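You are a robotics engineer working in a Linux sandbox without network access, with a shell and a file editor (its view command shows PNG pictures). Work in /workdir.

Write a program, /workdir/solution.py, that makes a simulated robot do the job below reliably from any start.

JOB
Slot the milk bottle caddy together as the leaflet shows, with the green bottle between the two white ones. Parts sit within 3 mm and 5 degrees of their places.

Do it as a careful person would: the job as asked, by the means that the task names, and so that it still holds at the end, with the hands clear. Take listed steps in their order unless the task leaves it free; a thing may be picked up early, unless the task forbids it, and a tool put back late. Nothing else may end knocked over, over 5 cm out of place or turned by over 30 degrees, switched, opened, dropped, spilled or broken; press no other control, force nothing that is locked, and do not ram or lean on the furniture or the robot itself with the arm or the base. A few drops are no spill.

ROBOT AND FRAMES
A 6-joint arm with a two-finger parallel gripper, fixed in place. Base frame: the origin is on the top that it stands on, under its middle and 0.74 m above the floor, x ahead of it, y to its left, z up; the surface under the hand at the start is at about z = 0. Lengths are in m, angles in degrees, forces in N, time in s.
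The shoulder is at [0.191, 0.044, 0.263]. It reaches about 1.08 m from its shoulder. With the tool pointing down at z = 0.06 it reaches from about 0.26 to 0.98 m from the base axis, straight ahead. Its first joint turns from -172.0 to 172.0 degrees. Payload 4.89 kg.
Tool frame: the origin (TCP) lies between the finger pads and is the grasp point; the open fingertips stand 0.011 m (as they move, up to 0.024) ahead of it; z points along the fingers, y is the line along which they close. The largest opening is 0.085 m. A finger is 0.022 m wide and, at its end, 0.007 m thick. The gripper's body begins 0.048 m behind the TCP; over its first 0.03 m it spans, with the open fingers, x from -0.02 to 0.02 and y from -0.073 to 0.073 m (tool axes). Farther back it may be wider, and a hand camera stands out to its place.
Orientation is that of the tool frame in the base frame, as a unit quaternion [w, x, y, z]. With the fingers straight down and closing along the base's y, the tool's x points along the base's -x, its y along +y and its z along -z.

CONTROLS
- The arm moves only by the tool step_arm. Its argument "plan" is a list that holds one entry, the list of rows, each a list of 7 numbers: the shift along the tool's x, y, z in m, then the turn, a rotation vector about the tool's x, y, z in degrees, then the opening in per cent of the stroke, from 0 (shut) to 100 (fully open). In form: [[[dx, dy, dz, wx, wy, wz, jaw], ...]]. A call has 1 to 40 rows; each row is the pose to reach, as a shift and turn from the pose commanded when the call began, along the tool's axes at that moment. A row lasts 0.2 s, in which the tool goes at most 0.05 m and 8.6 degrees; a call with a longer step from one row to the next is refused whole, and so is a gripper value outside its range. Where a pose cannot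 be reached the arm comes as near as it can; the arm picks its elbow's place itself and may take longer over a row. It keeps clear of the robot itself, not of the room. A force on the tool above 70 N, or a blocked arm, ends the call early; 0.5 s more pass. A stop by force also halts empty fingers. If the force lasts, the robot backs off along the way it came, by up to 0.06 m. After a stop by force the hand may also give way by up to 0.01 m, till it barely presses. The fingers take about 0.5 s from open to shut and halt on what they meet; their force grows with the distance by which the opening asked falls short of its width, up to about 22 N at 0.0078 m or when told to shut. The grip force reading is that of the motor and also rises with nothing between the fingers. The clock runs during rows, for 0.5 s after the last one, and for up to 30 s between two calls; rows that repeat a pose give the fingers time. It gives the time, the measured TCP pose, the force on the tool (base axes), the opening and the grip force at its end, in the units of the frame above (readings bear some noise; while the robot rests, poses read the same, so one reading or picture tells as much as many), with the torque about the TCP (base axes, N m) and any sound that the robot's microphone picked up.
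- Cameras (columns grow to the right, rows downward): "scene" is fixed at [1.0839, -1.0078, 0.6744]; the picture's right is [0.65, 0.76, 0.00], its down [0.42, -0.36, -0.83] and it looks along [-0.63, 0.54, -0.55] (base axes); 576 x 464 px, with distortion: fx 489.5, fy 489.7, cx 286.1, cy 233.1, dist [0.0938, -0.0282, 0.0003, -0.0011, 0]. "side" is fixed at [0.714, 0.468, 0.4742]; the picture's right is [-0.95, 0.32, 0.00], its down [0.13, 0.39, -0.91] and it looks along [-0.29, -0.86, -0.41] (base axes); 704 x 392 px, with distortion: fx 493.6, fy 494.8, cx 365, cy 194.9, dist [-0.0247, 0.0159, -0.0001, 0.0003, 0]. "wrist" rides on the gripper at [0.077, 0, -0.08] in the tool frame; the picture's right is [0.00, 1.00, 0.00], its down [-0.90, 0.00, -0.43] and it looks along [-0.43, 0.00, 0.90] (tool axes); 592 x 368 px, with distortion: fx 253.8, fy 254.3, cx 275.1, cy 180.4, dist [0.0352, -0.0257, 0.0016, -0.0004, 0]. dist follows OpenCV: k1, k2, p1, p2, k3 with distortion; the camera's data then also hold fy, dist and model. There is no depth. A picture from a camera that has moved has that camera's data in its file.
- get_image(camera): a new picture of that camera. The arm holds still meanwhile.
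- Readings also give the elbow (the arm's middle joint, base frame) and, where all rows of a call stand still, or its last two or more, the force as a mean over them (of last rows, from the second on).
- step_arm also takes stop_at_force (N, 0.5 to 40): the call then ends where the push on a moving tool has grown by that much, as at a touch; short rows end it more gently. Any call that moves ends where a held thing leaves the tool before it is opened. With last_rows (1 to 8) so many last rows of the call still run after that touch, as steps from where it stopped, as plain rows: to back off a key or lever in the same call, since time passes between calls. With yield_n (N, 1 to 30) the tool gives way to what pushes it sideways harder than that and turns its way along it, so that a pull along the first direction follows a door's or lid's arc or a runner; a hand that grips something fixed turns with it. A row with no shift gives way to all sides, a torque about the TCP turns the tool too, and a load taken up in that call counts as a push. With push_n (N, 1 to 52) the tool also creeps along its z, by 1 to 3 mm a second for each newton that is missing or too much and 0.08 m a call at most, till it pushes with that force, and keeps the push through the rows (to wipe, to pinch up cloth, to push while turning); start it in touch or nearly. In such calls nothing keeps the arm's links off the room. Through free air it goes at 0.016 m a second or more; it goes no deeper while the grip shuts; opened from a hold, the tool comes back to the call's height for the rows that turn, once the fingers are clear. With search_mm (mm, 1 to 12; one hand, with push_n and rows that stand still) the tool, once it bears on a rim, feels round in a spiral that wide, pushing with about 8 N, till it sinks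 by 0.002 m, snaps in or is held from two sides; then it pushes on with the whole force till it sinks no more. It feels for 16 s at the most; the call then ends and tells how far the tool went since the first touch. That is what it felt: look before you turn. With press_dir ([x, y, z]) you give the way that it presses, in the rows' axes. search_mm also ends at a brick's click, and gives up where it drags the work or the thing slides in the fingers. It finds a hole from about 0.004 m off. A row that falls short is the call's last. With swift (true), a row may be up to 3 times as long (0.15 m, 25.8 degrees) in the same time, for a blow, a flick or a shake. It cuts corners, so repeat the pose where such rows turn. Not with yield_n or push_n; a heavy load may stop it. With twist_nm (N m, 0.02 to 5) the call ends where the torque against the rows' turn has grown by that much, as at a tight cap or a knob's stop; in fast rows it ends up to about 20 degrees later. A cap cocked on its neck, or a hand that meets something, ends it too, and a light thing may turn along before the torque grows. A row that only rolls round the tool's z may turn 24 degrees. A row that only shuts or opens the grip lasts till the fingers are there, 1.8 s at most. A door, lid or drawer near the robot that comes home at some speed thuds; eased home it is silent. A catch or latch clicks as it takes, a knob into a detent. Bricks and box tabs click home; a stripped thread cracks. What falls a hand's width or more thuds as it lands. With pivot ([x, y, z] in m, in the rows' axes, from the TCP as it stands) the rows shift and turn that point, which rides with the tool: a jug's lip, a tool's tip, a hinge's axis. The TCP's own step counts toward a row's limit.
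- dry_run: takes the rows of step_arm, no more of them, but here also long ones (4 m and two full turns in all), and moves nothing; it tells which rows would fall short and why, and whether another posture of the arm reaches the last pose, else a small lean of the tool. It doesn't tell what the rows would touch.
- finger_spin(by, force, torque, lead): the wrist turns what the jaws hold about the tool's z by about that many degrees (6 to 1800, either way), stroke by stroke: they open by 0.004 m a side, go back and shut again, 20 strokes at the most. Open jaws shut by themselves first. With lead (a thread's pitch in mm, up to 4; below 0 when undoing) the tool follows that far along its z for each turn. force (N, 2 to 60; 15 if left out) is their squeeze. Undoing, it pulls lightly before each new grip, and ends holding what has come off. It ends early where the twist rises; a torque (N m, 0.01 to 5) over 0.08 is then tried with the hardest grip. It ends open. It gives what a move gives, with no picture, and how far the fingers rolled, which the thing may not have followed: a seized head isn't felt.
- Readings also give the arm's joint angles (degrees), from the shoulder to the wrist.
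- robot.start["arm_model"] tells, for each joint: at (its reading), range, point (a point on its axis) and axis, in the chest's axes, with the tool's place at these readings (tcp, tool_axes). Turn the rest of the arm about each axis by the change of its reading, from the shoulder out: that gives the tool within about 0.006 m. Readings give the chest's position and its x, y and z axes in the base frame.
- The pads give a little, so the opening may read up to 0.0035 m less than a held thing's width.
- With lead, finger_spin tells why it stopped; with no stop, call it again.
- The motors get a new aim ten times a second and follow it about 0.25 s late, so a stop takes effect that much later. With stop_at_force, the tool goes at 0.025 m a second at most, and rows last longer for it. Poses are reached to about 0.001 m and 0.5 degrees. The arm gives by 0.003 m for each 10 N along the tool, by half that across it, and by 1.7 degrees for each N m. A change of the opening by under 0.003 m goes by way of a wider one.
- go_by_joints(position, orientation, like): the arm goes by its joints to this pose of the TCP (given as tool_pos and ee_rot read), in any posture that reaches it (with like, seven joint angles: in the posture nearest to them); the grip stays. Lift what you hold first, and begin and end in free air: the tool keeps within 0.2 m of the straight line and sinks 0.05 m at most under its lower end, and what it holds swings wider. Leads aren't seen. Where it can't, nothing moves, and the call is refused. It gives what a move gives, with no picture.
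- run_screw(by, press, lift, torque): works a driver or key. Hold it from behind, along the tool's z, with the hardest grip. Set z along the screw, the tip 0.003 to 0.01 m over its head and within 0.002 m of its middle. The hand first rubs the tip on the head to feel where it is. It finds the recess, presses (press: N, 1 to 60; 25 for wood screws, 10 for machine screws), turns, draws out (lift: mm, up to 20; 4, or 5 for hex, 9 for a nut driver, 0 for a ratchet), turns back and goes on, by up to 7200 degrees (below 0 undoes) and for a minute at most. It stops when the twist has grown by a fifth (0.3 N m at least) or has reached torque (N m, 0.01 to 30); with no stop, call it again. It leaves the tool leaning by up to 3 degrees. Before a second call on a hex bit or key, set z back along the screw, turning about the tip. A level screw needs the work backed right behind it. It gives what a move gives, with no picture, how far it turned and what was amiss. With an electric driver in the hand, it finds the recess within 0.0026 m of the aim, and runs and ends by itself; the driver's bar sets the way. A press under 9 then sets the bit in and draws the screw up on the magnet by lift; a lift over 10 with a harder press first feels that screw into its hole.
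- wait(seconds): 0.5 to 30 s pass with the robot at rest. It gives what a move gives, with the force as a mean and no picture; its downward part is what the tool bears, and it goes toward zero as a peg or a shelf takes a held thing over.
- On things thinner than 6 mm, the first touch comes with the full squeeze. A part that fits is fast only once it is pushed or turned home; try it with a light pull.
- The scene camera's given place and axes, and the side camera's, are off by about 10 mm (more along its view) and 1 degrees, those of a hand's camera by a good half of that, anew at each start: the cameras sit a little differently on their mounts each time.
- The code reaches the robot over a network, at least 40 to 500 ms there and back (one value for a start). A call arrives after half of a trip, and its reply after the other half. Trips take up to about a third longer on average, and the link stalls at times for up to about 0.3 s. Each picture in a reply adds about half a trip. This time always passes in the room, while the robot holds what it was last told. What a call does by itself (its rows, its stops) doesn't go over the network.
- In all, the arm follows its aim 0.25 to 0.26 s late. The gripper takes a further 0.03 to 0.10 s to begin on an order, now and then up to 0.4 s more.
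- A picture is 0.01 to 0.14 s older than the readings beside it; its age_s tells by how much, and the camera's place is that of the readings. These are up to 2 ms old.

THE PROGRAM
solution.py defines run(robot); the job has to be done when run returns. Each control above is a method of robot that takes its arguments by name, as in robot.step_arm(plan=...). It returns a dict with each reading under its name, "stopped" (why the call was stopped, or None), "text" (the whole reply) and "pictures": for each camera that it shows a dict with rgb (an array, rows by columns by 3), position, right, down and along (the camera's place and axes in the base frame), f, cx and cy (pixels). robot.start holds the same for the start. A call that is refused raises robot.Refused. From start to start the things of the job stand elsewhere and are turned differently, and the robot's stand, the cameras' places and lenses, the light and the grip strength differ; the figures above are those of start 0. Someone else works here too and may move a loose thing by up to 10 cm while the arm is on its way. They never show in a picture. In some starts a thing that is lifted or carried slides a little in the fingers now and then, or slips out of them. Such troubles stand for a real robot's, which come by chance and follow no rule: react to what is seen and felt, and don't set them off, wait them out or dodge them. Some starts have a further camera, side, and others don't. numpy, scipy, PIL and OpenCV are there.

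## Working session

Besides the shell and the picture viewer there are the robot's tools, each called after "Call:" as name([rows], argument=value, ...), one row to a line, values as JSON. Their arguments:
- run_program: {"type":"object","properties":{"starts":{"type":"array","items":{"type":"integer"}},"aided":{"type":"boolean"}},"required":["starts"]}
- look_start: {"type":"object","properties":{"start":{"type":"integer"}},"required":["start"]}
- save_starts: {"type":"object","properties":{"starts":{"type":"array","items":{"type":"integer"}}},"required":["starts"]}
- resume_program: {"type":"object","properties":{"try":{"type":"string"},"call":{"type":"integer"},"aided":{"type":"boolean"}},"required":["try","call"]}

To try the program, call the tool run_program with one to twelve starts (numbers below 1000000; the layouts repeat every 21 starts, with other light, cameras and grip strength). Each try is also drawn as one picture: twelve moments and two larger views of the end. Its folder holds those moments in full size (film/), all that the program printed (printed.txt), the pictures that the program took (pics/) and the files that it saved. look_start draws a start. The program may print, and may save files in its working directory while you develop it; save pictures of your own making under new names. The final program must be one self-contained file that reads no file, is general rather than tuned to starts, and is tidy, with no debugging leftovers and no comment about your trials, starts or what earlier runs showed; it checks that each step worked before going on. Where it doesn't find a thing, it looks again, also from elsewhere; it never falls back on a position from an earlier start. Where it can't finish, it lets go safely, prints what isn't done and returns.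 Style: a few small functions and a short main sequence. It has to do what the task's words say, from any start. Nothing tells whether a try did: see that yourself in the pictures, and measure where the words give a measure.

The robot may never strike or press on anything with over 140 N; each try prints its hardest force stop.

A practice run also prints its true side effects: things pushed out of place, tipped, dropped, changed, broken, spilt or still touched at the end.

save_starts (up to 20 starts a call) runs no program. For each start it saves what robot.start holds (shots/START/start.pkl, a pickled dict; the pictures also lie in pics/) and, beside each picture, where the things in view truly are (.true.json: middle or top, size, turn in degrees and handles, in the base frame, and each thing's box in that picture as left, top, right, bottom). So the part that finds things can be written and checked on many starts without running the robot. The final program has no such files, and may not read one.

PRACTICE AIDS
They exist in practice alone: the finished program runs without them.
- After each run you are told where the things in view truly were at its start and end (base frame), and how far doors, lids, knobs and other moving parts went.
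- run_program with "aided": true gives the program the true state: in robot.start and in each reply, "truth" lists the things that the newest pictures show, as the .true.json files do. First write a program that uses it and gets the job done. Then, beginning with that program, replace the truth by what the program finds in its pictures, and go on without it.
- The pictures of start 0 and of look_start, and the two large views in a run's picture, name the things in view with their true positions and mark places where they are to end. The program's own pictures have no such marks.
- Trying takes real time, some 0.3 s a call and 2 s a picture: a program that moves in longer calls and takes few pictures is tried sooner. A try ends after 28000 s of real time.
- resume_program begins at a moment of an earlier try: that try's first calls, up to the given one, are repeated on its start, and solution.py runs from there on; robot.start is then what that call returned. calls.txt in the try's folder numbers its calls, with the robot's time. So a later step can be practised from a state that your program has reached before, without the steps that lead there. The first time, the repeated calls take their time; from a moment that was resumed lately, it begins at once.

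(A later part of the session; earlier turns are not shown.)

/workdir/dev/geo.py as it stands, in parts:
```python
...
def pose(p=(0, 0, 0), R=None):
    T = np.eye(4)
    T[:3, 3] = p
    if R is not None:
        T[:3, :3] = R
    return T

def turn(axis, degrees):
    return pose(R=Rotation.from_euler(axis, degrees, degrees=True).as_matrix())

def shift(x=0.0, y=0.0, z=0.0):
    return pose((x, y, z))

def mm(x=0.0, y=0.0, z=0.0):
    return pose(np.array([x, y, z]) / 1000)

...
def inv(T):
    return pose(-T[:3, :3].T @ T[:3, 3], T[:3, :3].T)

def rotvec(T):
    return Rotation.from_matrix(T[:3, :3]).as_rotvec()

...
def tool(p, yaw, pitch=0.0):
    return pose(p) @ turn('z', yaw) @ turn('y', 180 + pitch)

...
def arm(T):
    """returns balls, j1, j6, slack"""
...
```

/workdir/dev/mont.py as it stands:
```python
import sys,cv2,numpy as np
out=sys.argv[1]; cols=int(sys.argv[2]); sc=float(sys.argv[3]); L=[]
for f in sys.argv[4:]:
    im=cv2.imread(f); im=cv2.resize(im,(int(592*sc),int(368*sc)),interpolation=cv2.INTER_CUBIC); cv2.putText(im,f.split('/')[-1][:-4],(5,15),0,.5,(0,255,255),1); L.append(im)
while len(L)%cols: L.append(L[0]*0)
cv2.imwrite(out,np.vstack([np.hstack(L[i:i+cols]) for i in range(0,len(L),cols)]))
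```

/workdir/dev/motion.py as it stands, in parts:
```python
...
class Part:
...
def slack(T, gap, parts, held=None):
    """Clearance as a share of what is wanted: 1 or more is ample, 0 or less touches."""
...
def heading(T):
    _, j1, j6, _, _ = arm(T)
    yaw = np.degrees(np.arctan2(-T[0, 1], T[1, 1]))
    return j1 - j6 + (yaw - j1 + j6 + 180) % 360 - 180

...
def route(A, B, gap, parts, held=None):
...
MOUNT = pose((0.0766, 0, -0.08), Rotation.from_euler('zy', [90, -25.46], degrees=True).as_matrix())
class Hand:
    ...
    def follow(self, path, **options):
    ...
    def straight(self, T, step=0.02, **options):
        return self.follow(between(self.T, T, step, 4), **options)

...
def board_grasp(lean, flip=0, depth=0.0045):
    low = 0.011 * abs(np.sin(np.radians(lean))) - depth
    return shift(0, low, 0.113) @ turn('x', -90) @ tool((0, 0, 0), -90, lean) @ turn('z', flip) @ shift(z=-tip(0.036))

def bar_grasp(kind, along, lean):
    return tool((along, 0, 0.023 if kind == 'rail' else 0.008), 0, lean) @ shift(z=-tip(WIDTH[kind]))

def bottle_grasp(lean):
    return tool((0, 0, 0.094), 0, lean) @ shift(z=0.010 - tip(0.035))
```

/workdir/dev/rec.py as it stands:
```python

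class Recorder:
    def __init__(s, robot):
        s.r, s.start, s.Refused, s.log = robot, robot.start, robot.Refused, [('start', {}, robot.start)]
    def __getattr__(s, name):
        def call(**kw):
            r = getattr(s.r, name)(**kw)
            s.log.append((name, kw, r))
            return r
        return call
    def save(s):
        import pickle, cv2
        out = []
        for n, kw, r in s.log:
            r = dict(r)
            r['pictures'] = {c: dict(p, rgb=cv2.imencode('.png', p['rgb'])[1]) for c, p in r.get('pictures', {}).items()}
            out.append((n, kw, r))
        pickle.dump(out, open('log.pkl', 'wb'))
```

View /workdir/start0/pics/000_scene.png

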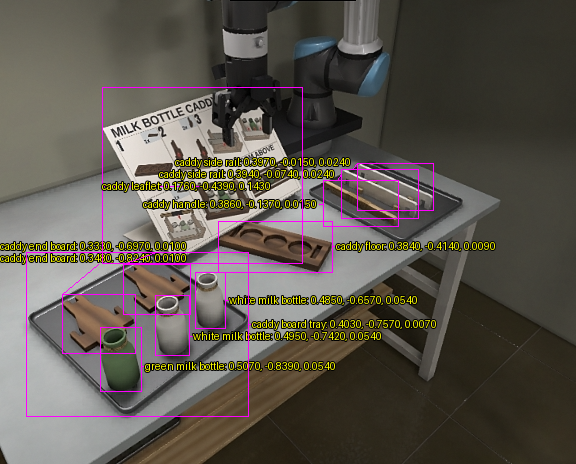

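```bash
cd /workdir && cat > /tmp/dump.py <<'E'
import pickle,sys,cv2,os
run=sys.argv[1]
L=pickle.load(open(f'runs/{run}/log.pkl','rb'))
os.makedirs('/tmp/p',exist_ok=True)
for f in os.listdir('/tmp/p'): os.remove('/tmp/p/'+f)
for i,(n,kw,r) in enumerate(L):
    if 'wrist' in r['pictures']:
        cv2.imwrite(f'/tmp/p/{i:03d}.png',cv2.imdecode(r['pictures']['wrist']['rgb'],1)[...,::-1])
print(sorted(os.listdir('/tmp/p')))
E
python3 /tmp/dump.py 006_start7; cd /tmp/p; python3 /workdir/dev/mont.py /tmp/m1.png 3 1 003.png 007.png 015.png 017.png 024.png 029.png 032.png 040.png 042.png 045.png 047.png 050.png;  python3 /workdir/dev/mont.py /tmp/m2.png 3 1 090.png 096.png 098.png 102.png 104.png 107.png 154.png 160.png 162.png 167.png 170.png 173.png
```

```text
['000.png', '003.png', '007.png', '015.png', '017.png', '024.png', '026.png', '029.png', '032.png', '040.png', '042.png', '045.png', '047.png', '050.png', '053.png', '059.png', '061.png', '064.png', '066.png', '069.png', '072.png', '077.png', '079.png', '082.png', '084.png', '087.png', '090.png', '096.png', '098.png', '102.png', '104.png', '107.png', '110.png', '116.png', '118.png', '126.png', '128.png', '131.png', '134.png', '140.png', '142.png', '145.png', '148.png', '151.png', '154.png', '160.png', '162.png', '167.png', '170.png', '173.png', '176.png', '184.png', '186.png', '189.png', '191.png', '194.png', '198.png', '204.png', '206.png', '210.png', '212.png', '215.png', '217.png']
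```

View /tmp/m1.png

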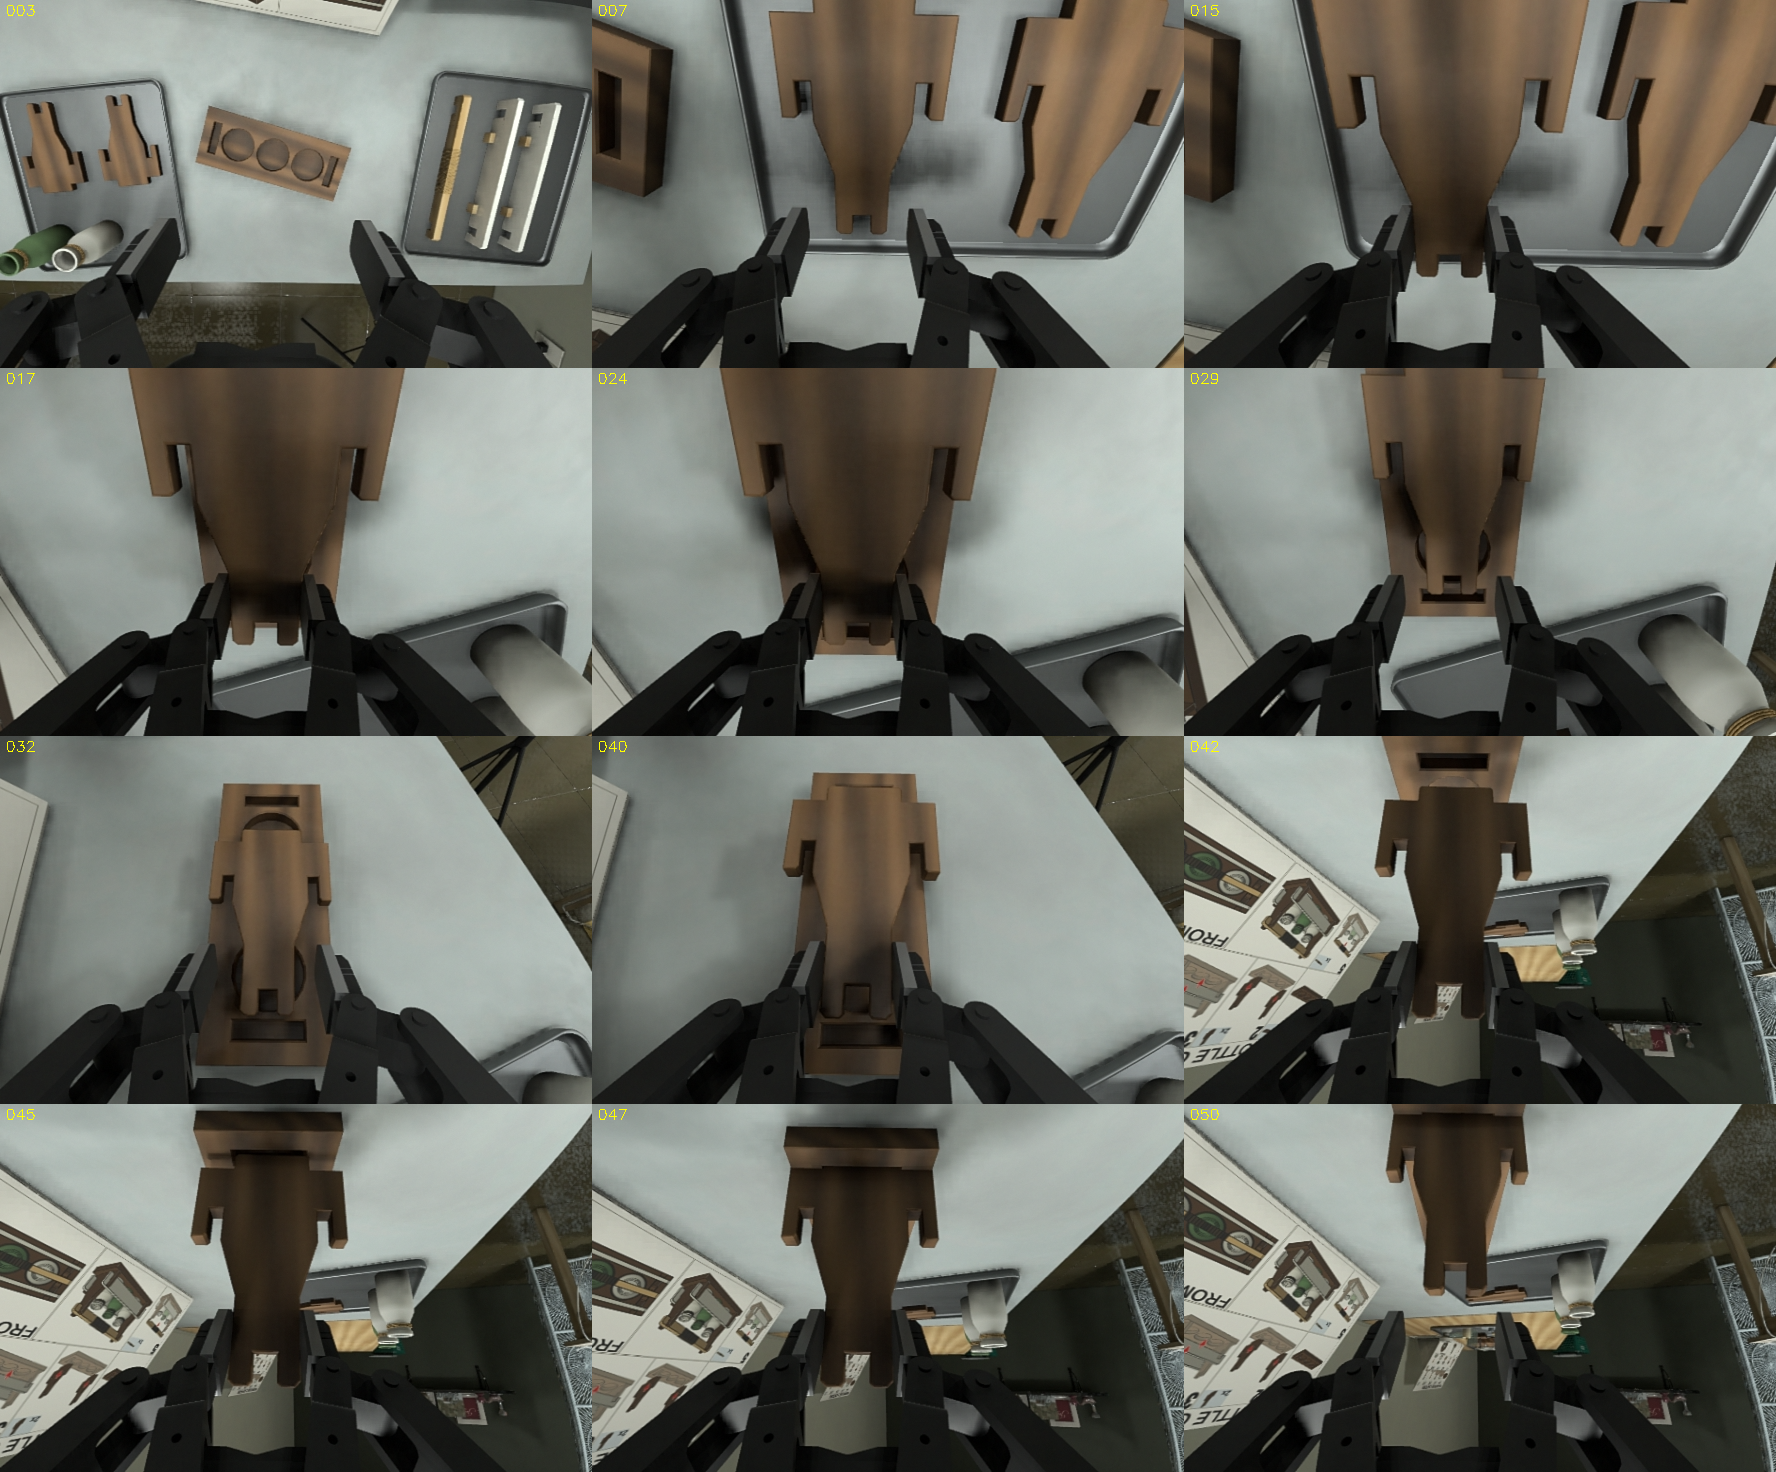

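View /tmp/m2.png

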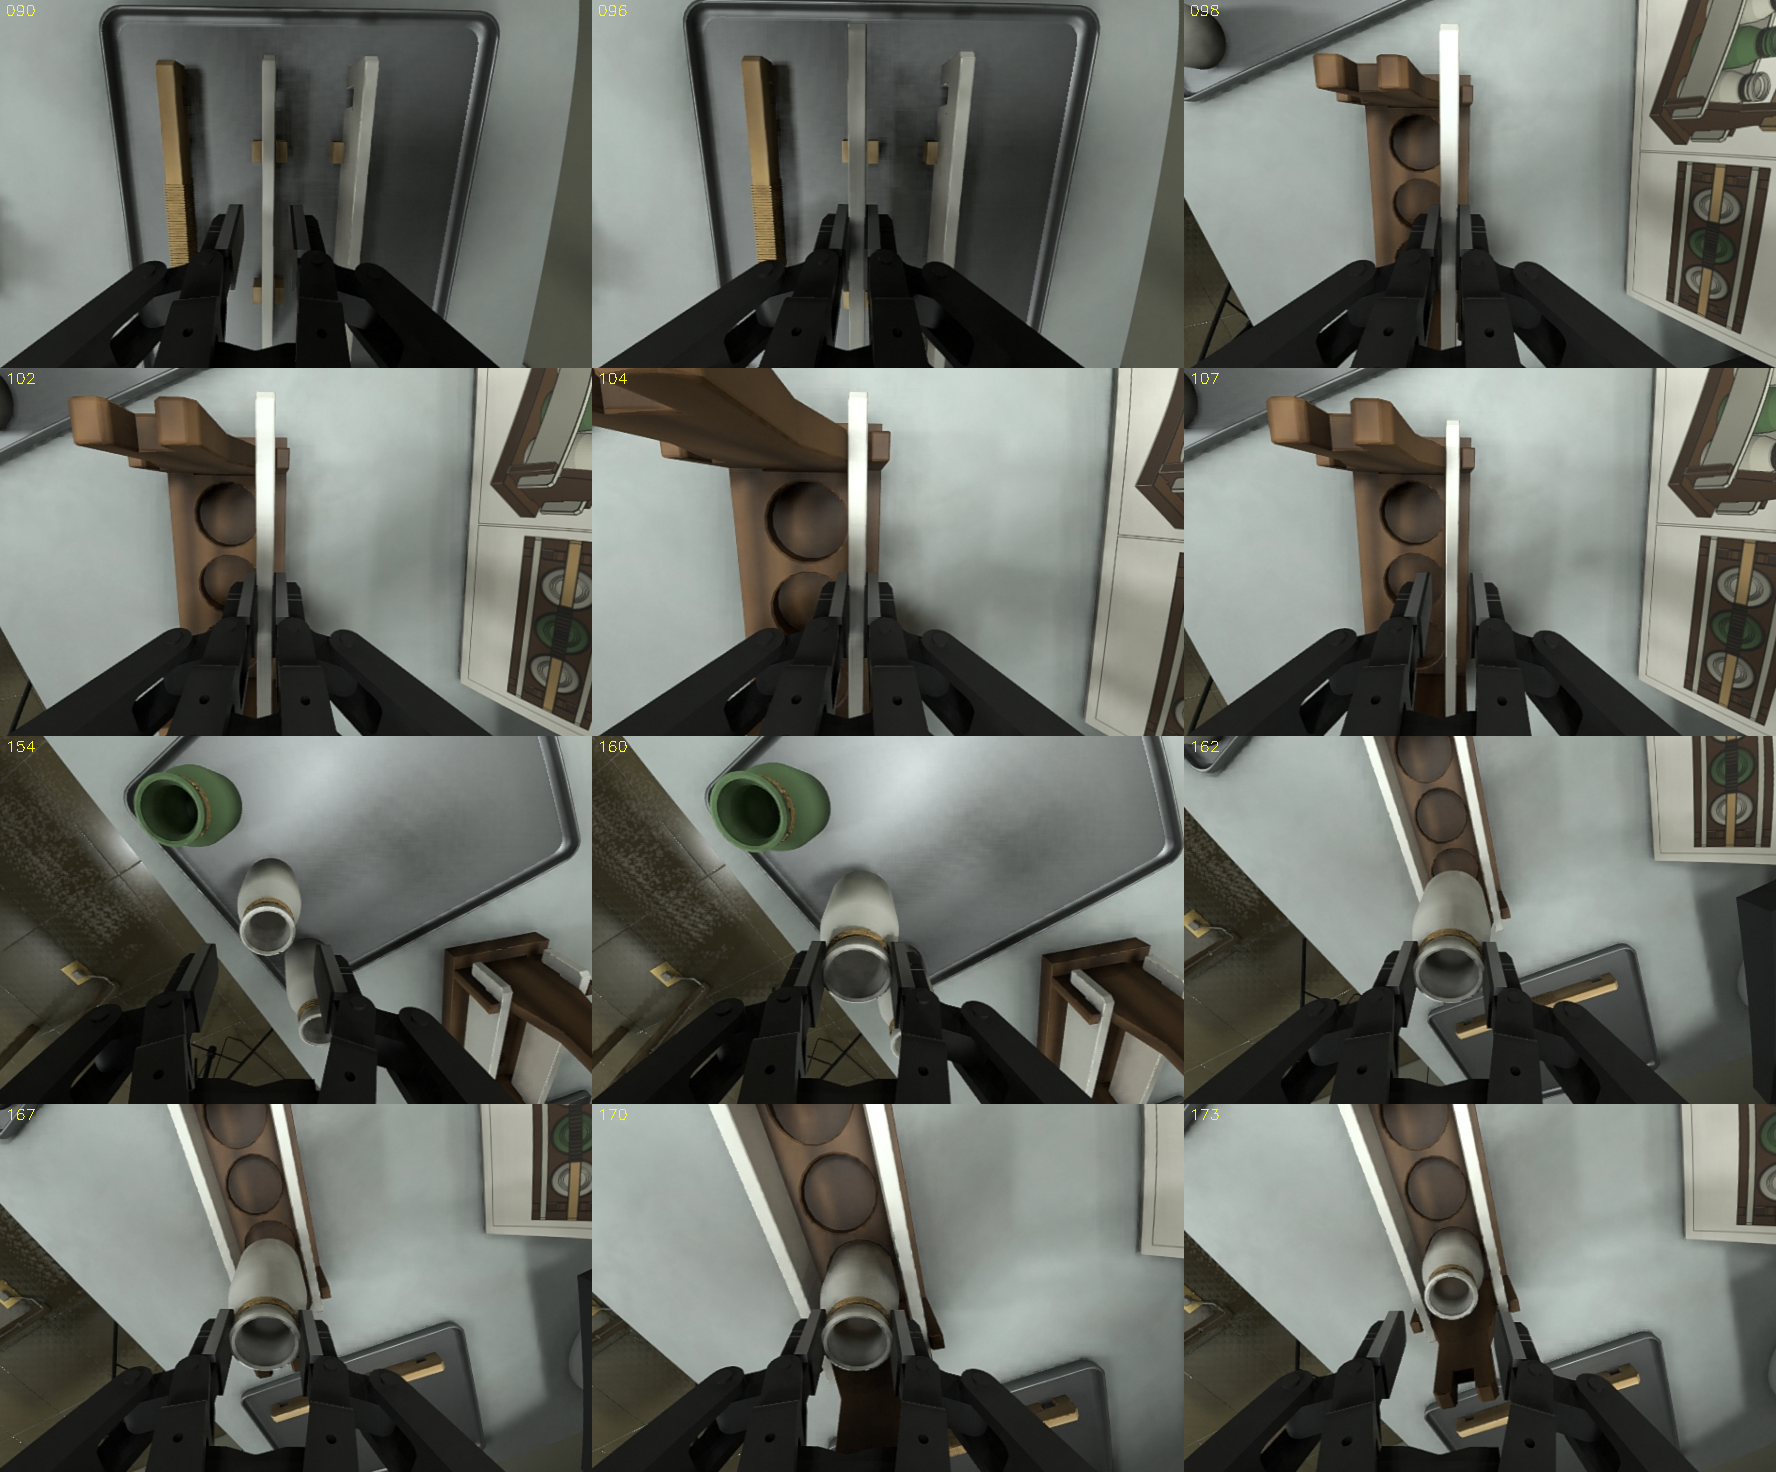

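```bash
cd /workdir && cat > /tmp/chk.py <<'E'
import sys,pickle,glob; sys.path.insert(0,'dev')
exec(open('dev/geo.py').read()); exec(open('dev/motion.py').read())
np.set_printoptions(precision=4,suppress=True,linewidth=200)
for s in [0,1]+list(range(3,20)):
    r=pickle.load(open(f'shots/{s}/start.pkl','rb'))
    c=r['pictures']['wrist']; w,x,y,z=r['ee_rot']
    T=pose(r['tool_pos'],Rotation.from_quat([x,y,z,w]).as_matrix())
    C=pose(c['position'],np.array([c['right'],c['down'],c['along']]).T)
    E=inv(T)@C@inv(MOUNT)
    print(s,r['tool_pos'],r['ee_rot'],E[:3,3]*1000,np.degrees(rotvec(E)),c['f'],list(r['pictures']), np.round(arm(T)[1:],2))
def sight(target,yaw,lean,dist):
    T=tool(target,yaw,lean)@shift(z=-dist)@turn('y',10)
    return T@shift(*-MOUNT[:3,3])
T=sight((0.4,0,0),0,0,0.4); print(T, (T@MOUNT)[:3,2])
for y in (-0.78,-0.7,-0.58,-0.42,-0.24,-0.08):
  for x in (0.3,0.38,0.45):
    print(y,x,[ (yaw,round(slack(sight((x,y,0),yaw,0,0.42),0.085,[]),1)) for yaw in (-150,-90,-45,0,45,90,180)])
E
python3 /tmp/chk.py
```

```text
0 [0.3561, -0.4598, 0.28] [0.0, 0.0, 1.0, 0.0] [ 0.2009 -0.6426  0.0192] [-0.0251 -0.1391 -0.0933] 253.8 ['scene', 'wrist', 'side'] [-71.4 -71.4   0.5  90. ]
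1 [0.099, -0.4337, 0.3204] [0.0, 0.001, 1.0, 0.0] [ 1.2061 -0.9742  0.4043] [-0.0445  0.0046 -0.0912] 253.8 ['scene', 'wrist', 'side'] [-102.78 -102.67    0.43   90.  ]
3 [0.5146, -0.0561, 0.2814] [0.0, 0.001, 1.0, 0.0] [-0.6286  0.1449 -0.1109] [ 0.062  -0.0879 -0.134 ] 253.8 ['scene', 'wrist', 'side'] [-24.05 -23.93   0.43  90.  ]
4 [0.1523, -0.5491, 0.3475] [0.0, 0.001, 1.0, 0.0] [-0.2415 -1.0677  1.3567] [ 0.0724  0.0429 -0.0626] 253.8 ['scene', 'wrist', 'side'] [-94.38 -94.27   0.55  90.  ]
5 [0.2493, -0.4841, 0.2922] [0.0, 0.001, 1.0, 0.0] [-0.3153 -0.2697  0.1882] [ 0.0635  0.0633 -0.1302] 253.8 ['scene', 'wrist', 'side'] [-83.58 -83.47   0.49  90.  ]
6 [0.0532, -0.6071, 0.2516] [0.0, 0.001, 1.0, 0.0] [0.282  1.01   0.2834] [ 0.1193 -0.0136 -0.0969] 253.8 ['scene', 'wrist', 'side'] [-103.39 -103.28    0.54   90.  ]
7 [0.3473, -0.3243, 0.2569] [0.0, 0.001, 1.0, 0.0] [-0.457  -0.0511  0.0393] [-0.0597  0.0302 -0.0112] 253.8 ['scene', 'wrist', 'side'] [-66.48 -66.36   0.39  90.  ]
8 [0.3182, -0.5631, 0.3477] [0.0, 0.0, 1.0, 0.0] [-0.1604  0.5756  0.2498] [-0.0081  0.0326  0.023 ] 253.8 ['scene', 'wrist', 'side'] [-77.86 -77.86   0.6   90.  ]
9 [0.5291, -0.1938, 0.3195] [0.0, 0.001, 1.0, 0.0] [ 0.0609 -0.7579  0.0659] [ 0.0909 -0.0263 -0.0941] 253.8 ['scene', 'wrist', 'side'] [-37.76 -37.64   0.49  90.  ]
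10 [0.5065, -0.0113, 0.319] [0.0, 0.0, 1.0, 0.0] [0.8677 0.5859 0.0707] [ 0.0162  0.0506 -0.0027] 253.8 ['scene', 'wrist', 'side'] [-18.91 -18.91   0.44  90.  ]
11 [0.228, -0.4423, 0.2706] [0.0, 0.001, 1.0, 0.0] [0.2735 0.3126 0.0694] [ 0.0504 -0.0211  0.05  ] 253.8 ['scene', 'wrist', 'side'] [-85.65 -85.54   0.43  90.  ]
12 [0.2247, -0.6066, 0.2551] [0.0, 0.0, 1.0, 0.0] [ 1.008  -0.3963 -0.0957] [-0.0377  0.0045  0.0313] 253.8 ['scene', 'wrist', 'side'] [-87.12 -87.12   0.56  90.  ]
13 [0.5818, -0.1573, 0.2965] [0.0, 0.0, 1.0, 0.0] [0.1607 0.9228 0.1567] [-0.0787  0.043  -0.0114] 253.8 ['scene', 'wrist', 'side'] [-31.01 -31.01   0.51  90.  ]
14 [0.4075, -0.4561, 0.2744] [0.0, 0.001, 1.0, 0.0] [-0.7137  0.577  -0.218 ] [-0.0053 -0.0851 -0.0944] 253.8 ['scene', 'wrist', 'side'] [-66.21 -66.1    0.52  90.  ]
15 [0.3551, -0.3005, 0.3183] [0.0, 0.001, 1.0, 0.0] [ 0.5038 -0.3499 -0.1852] [ 0.0045  0.007  -0.0808] 253.8 ['scene', 'wrist', 'side'] [-64.07 -63.96   0.42  90.  ]
16 [0.1156, -0.457, 0.2705] [0.0, 0.001, 1.0, 0.0] [-0.3738  0.3312 -0.1782] [-0.0504  0.0174 -0.0113] 253.8 ['scene', 'wrist', 'side'] [-99.99 -99.87   0.42  90.  ]
17 [0.1015, -0.5867, 0.2408] [0.0, 0.001, 1.0, 0.0] [ 1.0146 -0.2057  0.2183] [ 0.0228  0.0122 -0.1337] 253.8 ['scene', 'wrist', 'side'] [-99.12 -99.01   0.52  90.  ]
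18 [0.2155, -0.4575, 0.2873] [0.0, 0.001, 1.0, 0.0] [-0.465   0.3314 -0.055 ] [-0.0505 -0.0442 -0.0113] 253.8 ['scene', 'wrist', 'side'] [-87.33 -87.21   0.45  90.  ]
19 [0.4981, -0.0172, 0.3046] [0.0, 0.0, 1.0, 0.0] [ 0.2799 -0.7629  1.7834] [ 0.0058 -0.0134  0.0405] 253.8 ['scene', 'wrist', 'side'] [-20.04 -20.04   0.43  90.  ]
[[-0.9848  0.     -0.1736  0.4615]
 [ 0.      1.      0.      0.    ]
 [ 0.1736  0.     -0.9848  0.3079]
 [ 0.      0.      0.      1.    ]] [ 0.2666  0.     -0.9638]
-0.78 0.3 [(-150, np.float64(0.7)), (-90, np.float64(-3.8)), (-45, np.float64(-3.4)), (0, np.float64(0.4)), (45, np.float64(4.1)), (90, np.float64(0.2)), (180, np.float64(3.4))]
-0.78 0.38 [(-150, np.float64(-1.1)), (-90, np.float64(-5.0)), (-45, np.float64(-4.9)), (0, np.float64(-2.2)), (45, np.float64(2.7)), (90, np.float64(0.8)), (180, np.float64(2.6))]
-0.78 0.45 [(-150, np.float64(-2.1)), (-90, np.float64(-6.2)), (-45, np.float64(-6.4)), (0, np.float64(-3.9)), (45, np.float64(1.0)), (90, np.float64(1.3)), (180, np.float64(1.6))]
-0.7 0.3 [(-150, np.float64(4.1)), (-90, np.float64(0.8)), (-45, np.float64(1.0)), (0, np.float64(3.8)), (45, np.float64(4.1)), (90, np.float64(0.3)), (180, np.float64(4.0))]
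-0.7 0.38 [(-150, np.float64(3.5)), (-90, np.float64(-1.4)), (-45, np.float64(-1.5)), (0, np.float64(2.0)), (45, np.float64(4.1)), (90, np.float64(1.0)), (180, np.float64(4.0))]
-0.7 0.45 [(-150, np.float64(2.4)), (-90, np.float64(-2.8)), (-45, np.float64(-3.1)), (0, np.float64(0.2)), (45, np.float64(4.0)), (90, np.float64(1.5)), (180, np.float64(4.0))]
-0.58 0.3 [(-150, np.float64(4.1)), (-90, np.float64(4.6)), (-45, np.float64(4.3)), (0, np.float64(4.0)), (45, np.float64(4.1)), (90, np.float64(0.5)), (180, np.float64(4.0))]
-0.58 0.38 [(-150, np.float64(4.0)), (-90, np.float64(4.5)), (-45, np.float64(4.3)), (0, np.float64(4.1)), (45, np.float64(4.0)), (90, np.float64(1.3)), (180, np.float64(4.0))]
-0.58 0.45 [(-150, np.float64(4.0)), (-90, np.float64(3.2)), (-45, np.float64(2.5)), (0, np.float64(4.1)), (45, np.float64(4.0)), (90, np.float64(1.9)), (180, np.float64(4.0))]
-0.42 0.3 [(-150, np.float64(4.1)), (-90, np.float64(4.5)), (-45, np.float64(4.4)), (0, np.float64(4.1)), (45, np.float64(4.0)), (90, np.float64(1.0)), (180, np.float64(4.0))]
-0.42 0.38 [(-150, np.float64(4.0)), (-90, np.float64(4.5)), (-45, np.float64(4.5)), (0, np.float64(4.1)), (45, np.float64(4.0)), (90, np.float64(2.1)), (180, np.float64(4.0))]
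-0.42 0.45 [(-150, np.float64(4.0)), (-90, np.float64(4.4)), (-45, np.float64(4.5)), (0, np.float64(4.1)), (45, np.float64(4.0)), (90, np.float64(2.8)), (180, np.float64(4.0))]
-0.24 0.3 [(-150, np.float64(4.1)), (-90, np.float64(4.5)), (-45, np.float64(4.5)), (0, np.float64(4.1)), (45, np.float64(4.0)), (90, np.float64(2.4)), (180, np.float64(3.9))]
-0.24 0.38 [(-150, np.float64(4.0)), (-90, np.float64(4.4)), (-45, np.float64(4.6)), (0, np.float64(4.2)), (45, np.float64(4.0)), (90, np.float64(3.7)), (180, np.float64(4.0))]
-0.24 0.45 [(-150, np.float64(4.0)), (-90, np.float64(4.3)), (-45, np.float64(4.6)), (0, np.float64(4.2)), (45, np.float64(4.0)), (90, np.float64(4.1)), (180, np.float64(4.1))]
-0.08 0.3 [(-150, np.float64(3.5)), (-90, np.float64(4.4)), (-45, np.float64(4.6)), (0, np.float64(4.3)), (45, np.float64(4.0)), (90, np.float64(3.4)), (180, np.float64(3.3))]
-0.08 0.38 [(-150, np.float64(3.8)), (-90, np.float64(4.2)), (-45, np.float64(4.6)), (0, np.float64(4.3)), (45, np.float64(4.1)), (90, np.float64(4.0)), (180, np.float64(3.3))]
-0.08 0.45 [(-150, np.float64(4.0)), (-90, np.float64(4.2)), (-45, np.float64(4.5)), (0, np.float64(4.4)), (45, np.float64(4.1)), (90, np.float64(4.0)), (180, np.float64(3.5))]
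```

```bash
cd /workdir && python3 -c "
import cv2,numpy as np
a=cv2.imread('/tmp/p/045.png')[0:150,170:370]; b=cv2.imread('/tmp/p/090.png')[40:190,200:400]; c=cv2.imread('/tmp/p/160.png')[120:270,170:370]; d=cv2.imread('/tmp/p/003.png')[100:250,390:590]
im=np.vstack([np.hstack([a,b]),np.hstack([c,d])]); cv2.imwrite('/tmp/z.png',cv2.resize(im,None,fx=4,fy=4,interpolation=cv2.INTER_NEAREST))"
```

```text
(no output)
```

View /tmp/z.png

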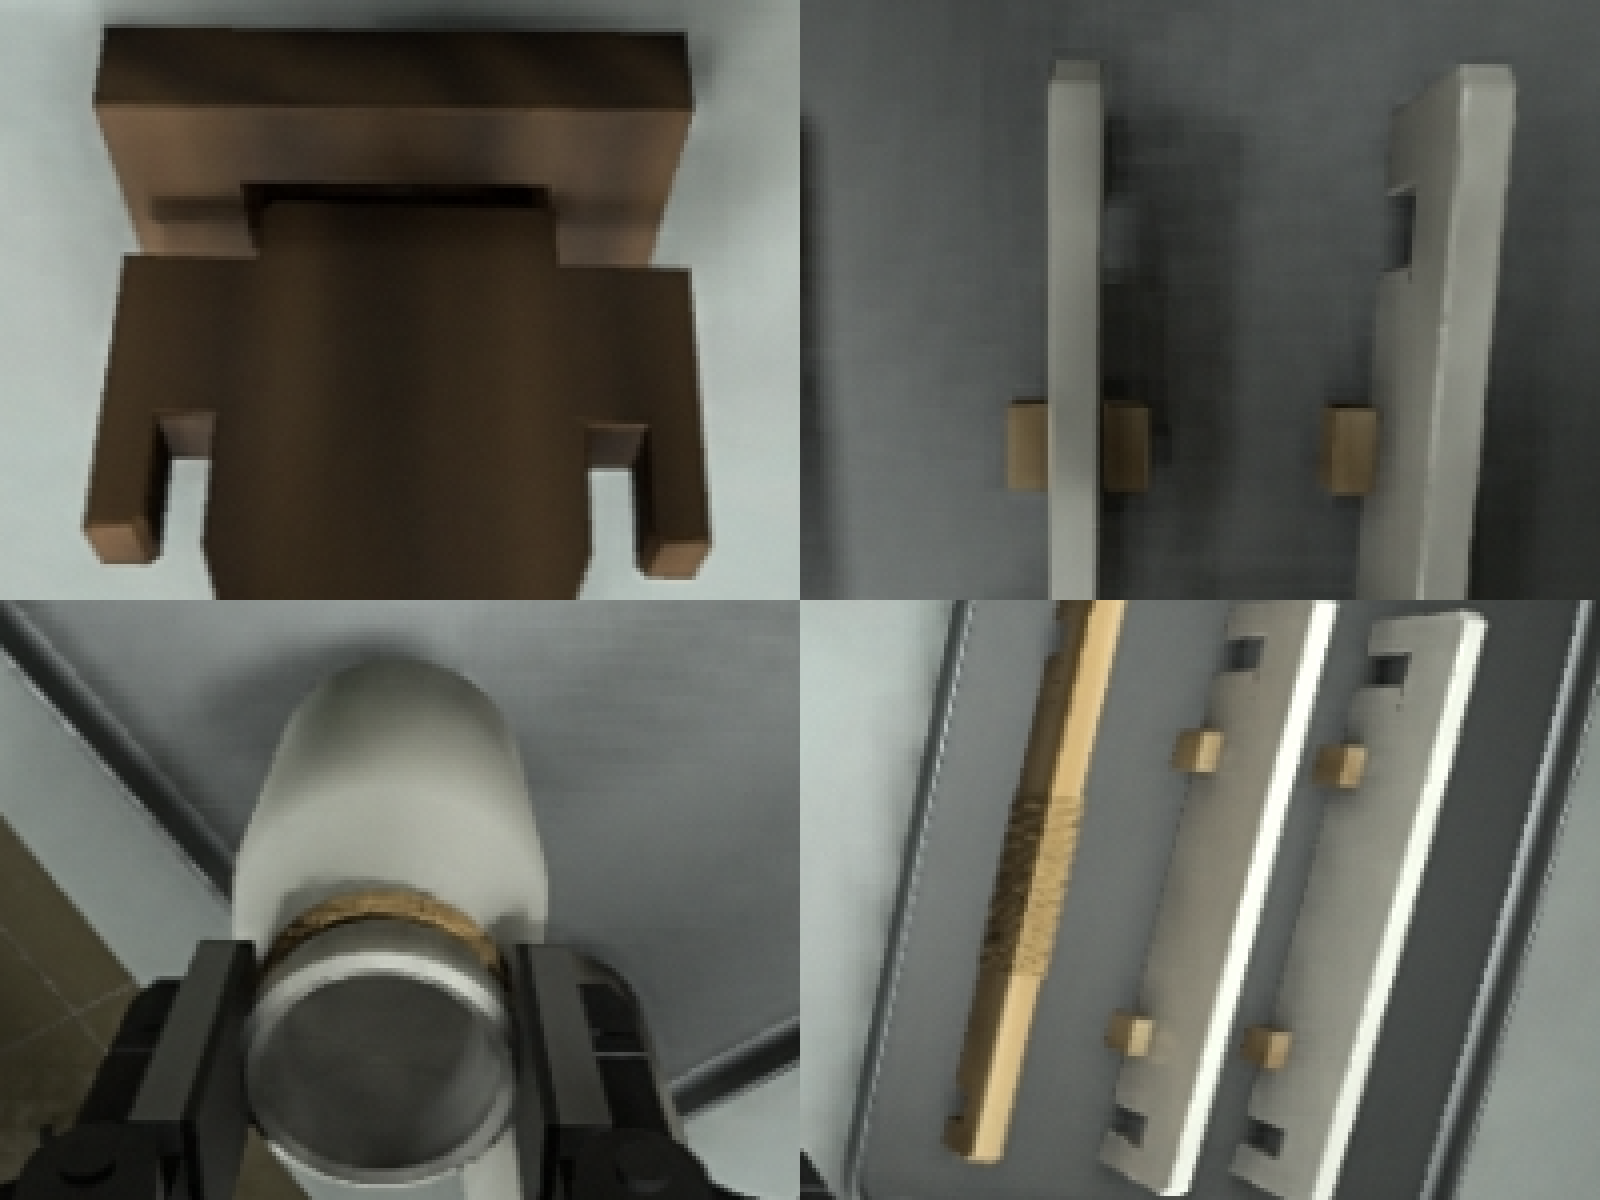

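```bash
cd /workdir && cat > dev/collect.py <<'E'
np.set_printoptions(precision=4, suppress=True, linewidth=200)
def from_truth(t):
    n=t['name']; c=np.array(t['centre']); Y=turn('z',t['yaw'])
    if n=='caddy floor': return Part('floor',pose(c)@Y@mm(z=-9))
    if n=='caddy end board':
        if t['tilt']>45: return Part('board',pose(c)@Y@turn('z',180)@turn('x',90)@mm(z=-73))
        return Part('board',pose(c)@Y@mm(z=-73))
    if n=='caddy side rail': return Part('rail',pose(c)@Y@mm(z=-20))
    if n=='caddy handle': return Part('handle',pose(c)@Y@mm(z=-11))
    if 'bottle' in n: return Part('bottle',pose(c)@mm(z=-50),n.split()[0])
    if n=='caddy leaflet': return Part('leaflet',pose([c[0],c[1],0.001+(t['tilt']>0)*0.01])@Y@mm(y=-96)@turn('x',-36))
def sight(target,yaw,lean,dist):
    return tool(target,yaw,lean)@shift(z=-dist)@turn('y',10)@shift(*-MOUNT[:3,3])
def run(robot):
    robot = Recorder(robot)
    try:
        h=Hand(robot); seen={}
        def look():
            for t in h.look()['truth']: seen[(t['name'],tuple(np.round(t['centre'],2)))]=t
        for t in robot.start['truth']: seen[(t['name'],tuple(np.round(t['centre'],2)))]=t
        h.straight(shift(z=0.36-h.T[2,3])@h.T)
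        wall=[Part('leaflet',pose([0.25,y,0])@turn('z',90)@turn('x',-36)) for y in (-0.4,-0.7)]
        def go(T,parts):
            s,path=route(h.T,T,0.085,parts); print('slack',round(s,2),T[:3,3]); h.follow(path); look()
        for x,y,yaw,lean,d in ((.36,-.74,25,0,.42),(.47,-.68,35,0,.42),(.2,-.58,0,30,.5),(.45,-.46,0,0,.42),(.2,-.38,0,30,.5),(.33,-.26,0,0,.42),(.46,-.14,0,0,.42),(.34,-.02,0,0,.42)):
            go(sight((x,y,0),yaw,lean,d),wall)
        parts=[p for p in map(from_truth,seen.values()) if p]
        F=[p for p in parts if p.kind=='floor'][0]
        for yaw in (60,-20,-100,-190):
            c=[(min(1,slack(T,.085,parts))-abs(dy)*1e-3-abs(lean-25)*2e-3-(d-.24),T) for dy in (0,15,-15,30,-30) for lean in (25,10,0,-15) for d in (.24,.3) for T in [sight(F.T[:3,3],yaw+dy,lean,d)]]
            go(max(c,key=lambda a:a[0])[1],parts)
        for p in sorted(parts,key=lambda p:p.T[1,3]):
            if p.kind in('leaflet','floor'): continue
            if p.kind=='board': Ts=[shift(z=.075)@p.T@board_grasp(l) for l in (0,-20)]
            elif p.kind=='bottle': Ts=[shift(z=.05)@p.T@turn('z',a)@bottle_grasp(l) for l in (0,15,30) for a in (30,60,0,90,120)]
            else: Ts=[shift(z=.06)@p.T@turn('z',a)@bar_grasp(p.kind,0,12) for a in (0,180)]
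            T=max(Ts,key=lambda T:min(1,slack(T,.085,parts))-abs(heading(T))*1e-4)
            if slack(T,.085,parts)>0.5: go(T,parts)
            else: print('skip',p.kind)
        h.straight(shift(z=.1)@h.T)
    finally:
        robot.save()
E
cat dev/geo.py dev/motion.py dev/rec.py dev/collect.py > solution.py
```

```text
(no output)
```

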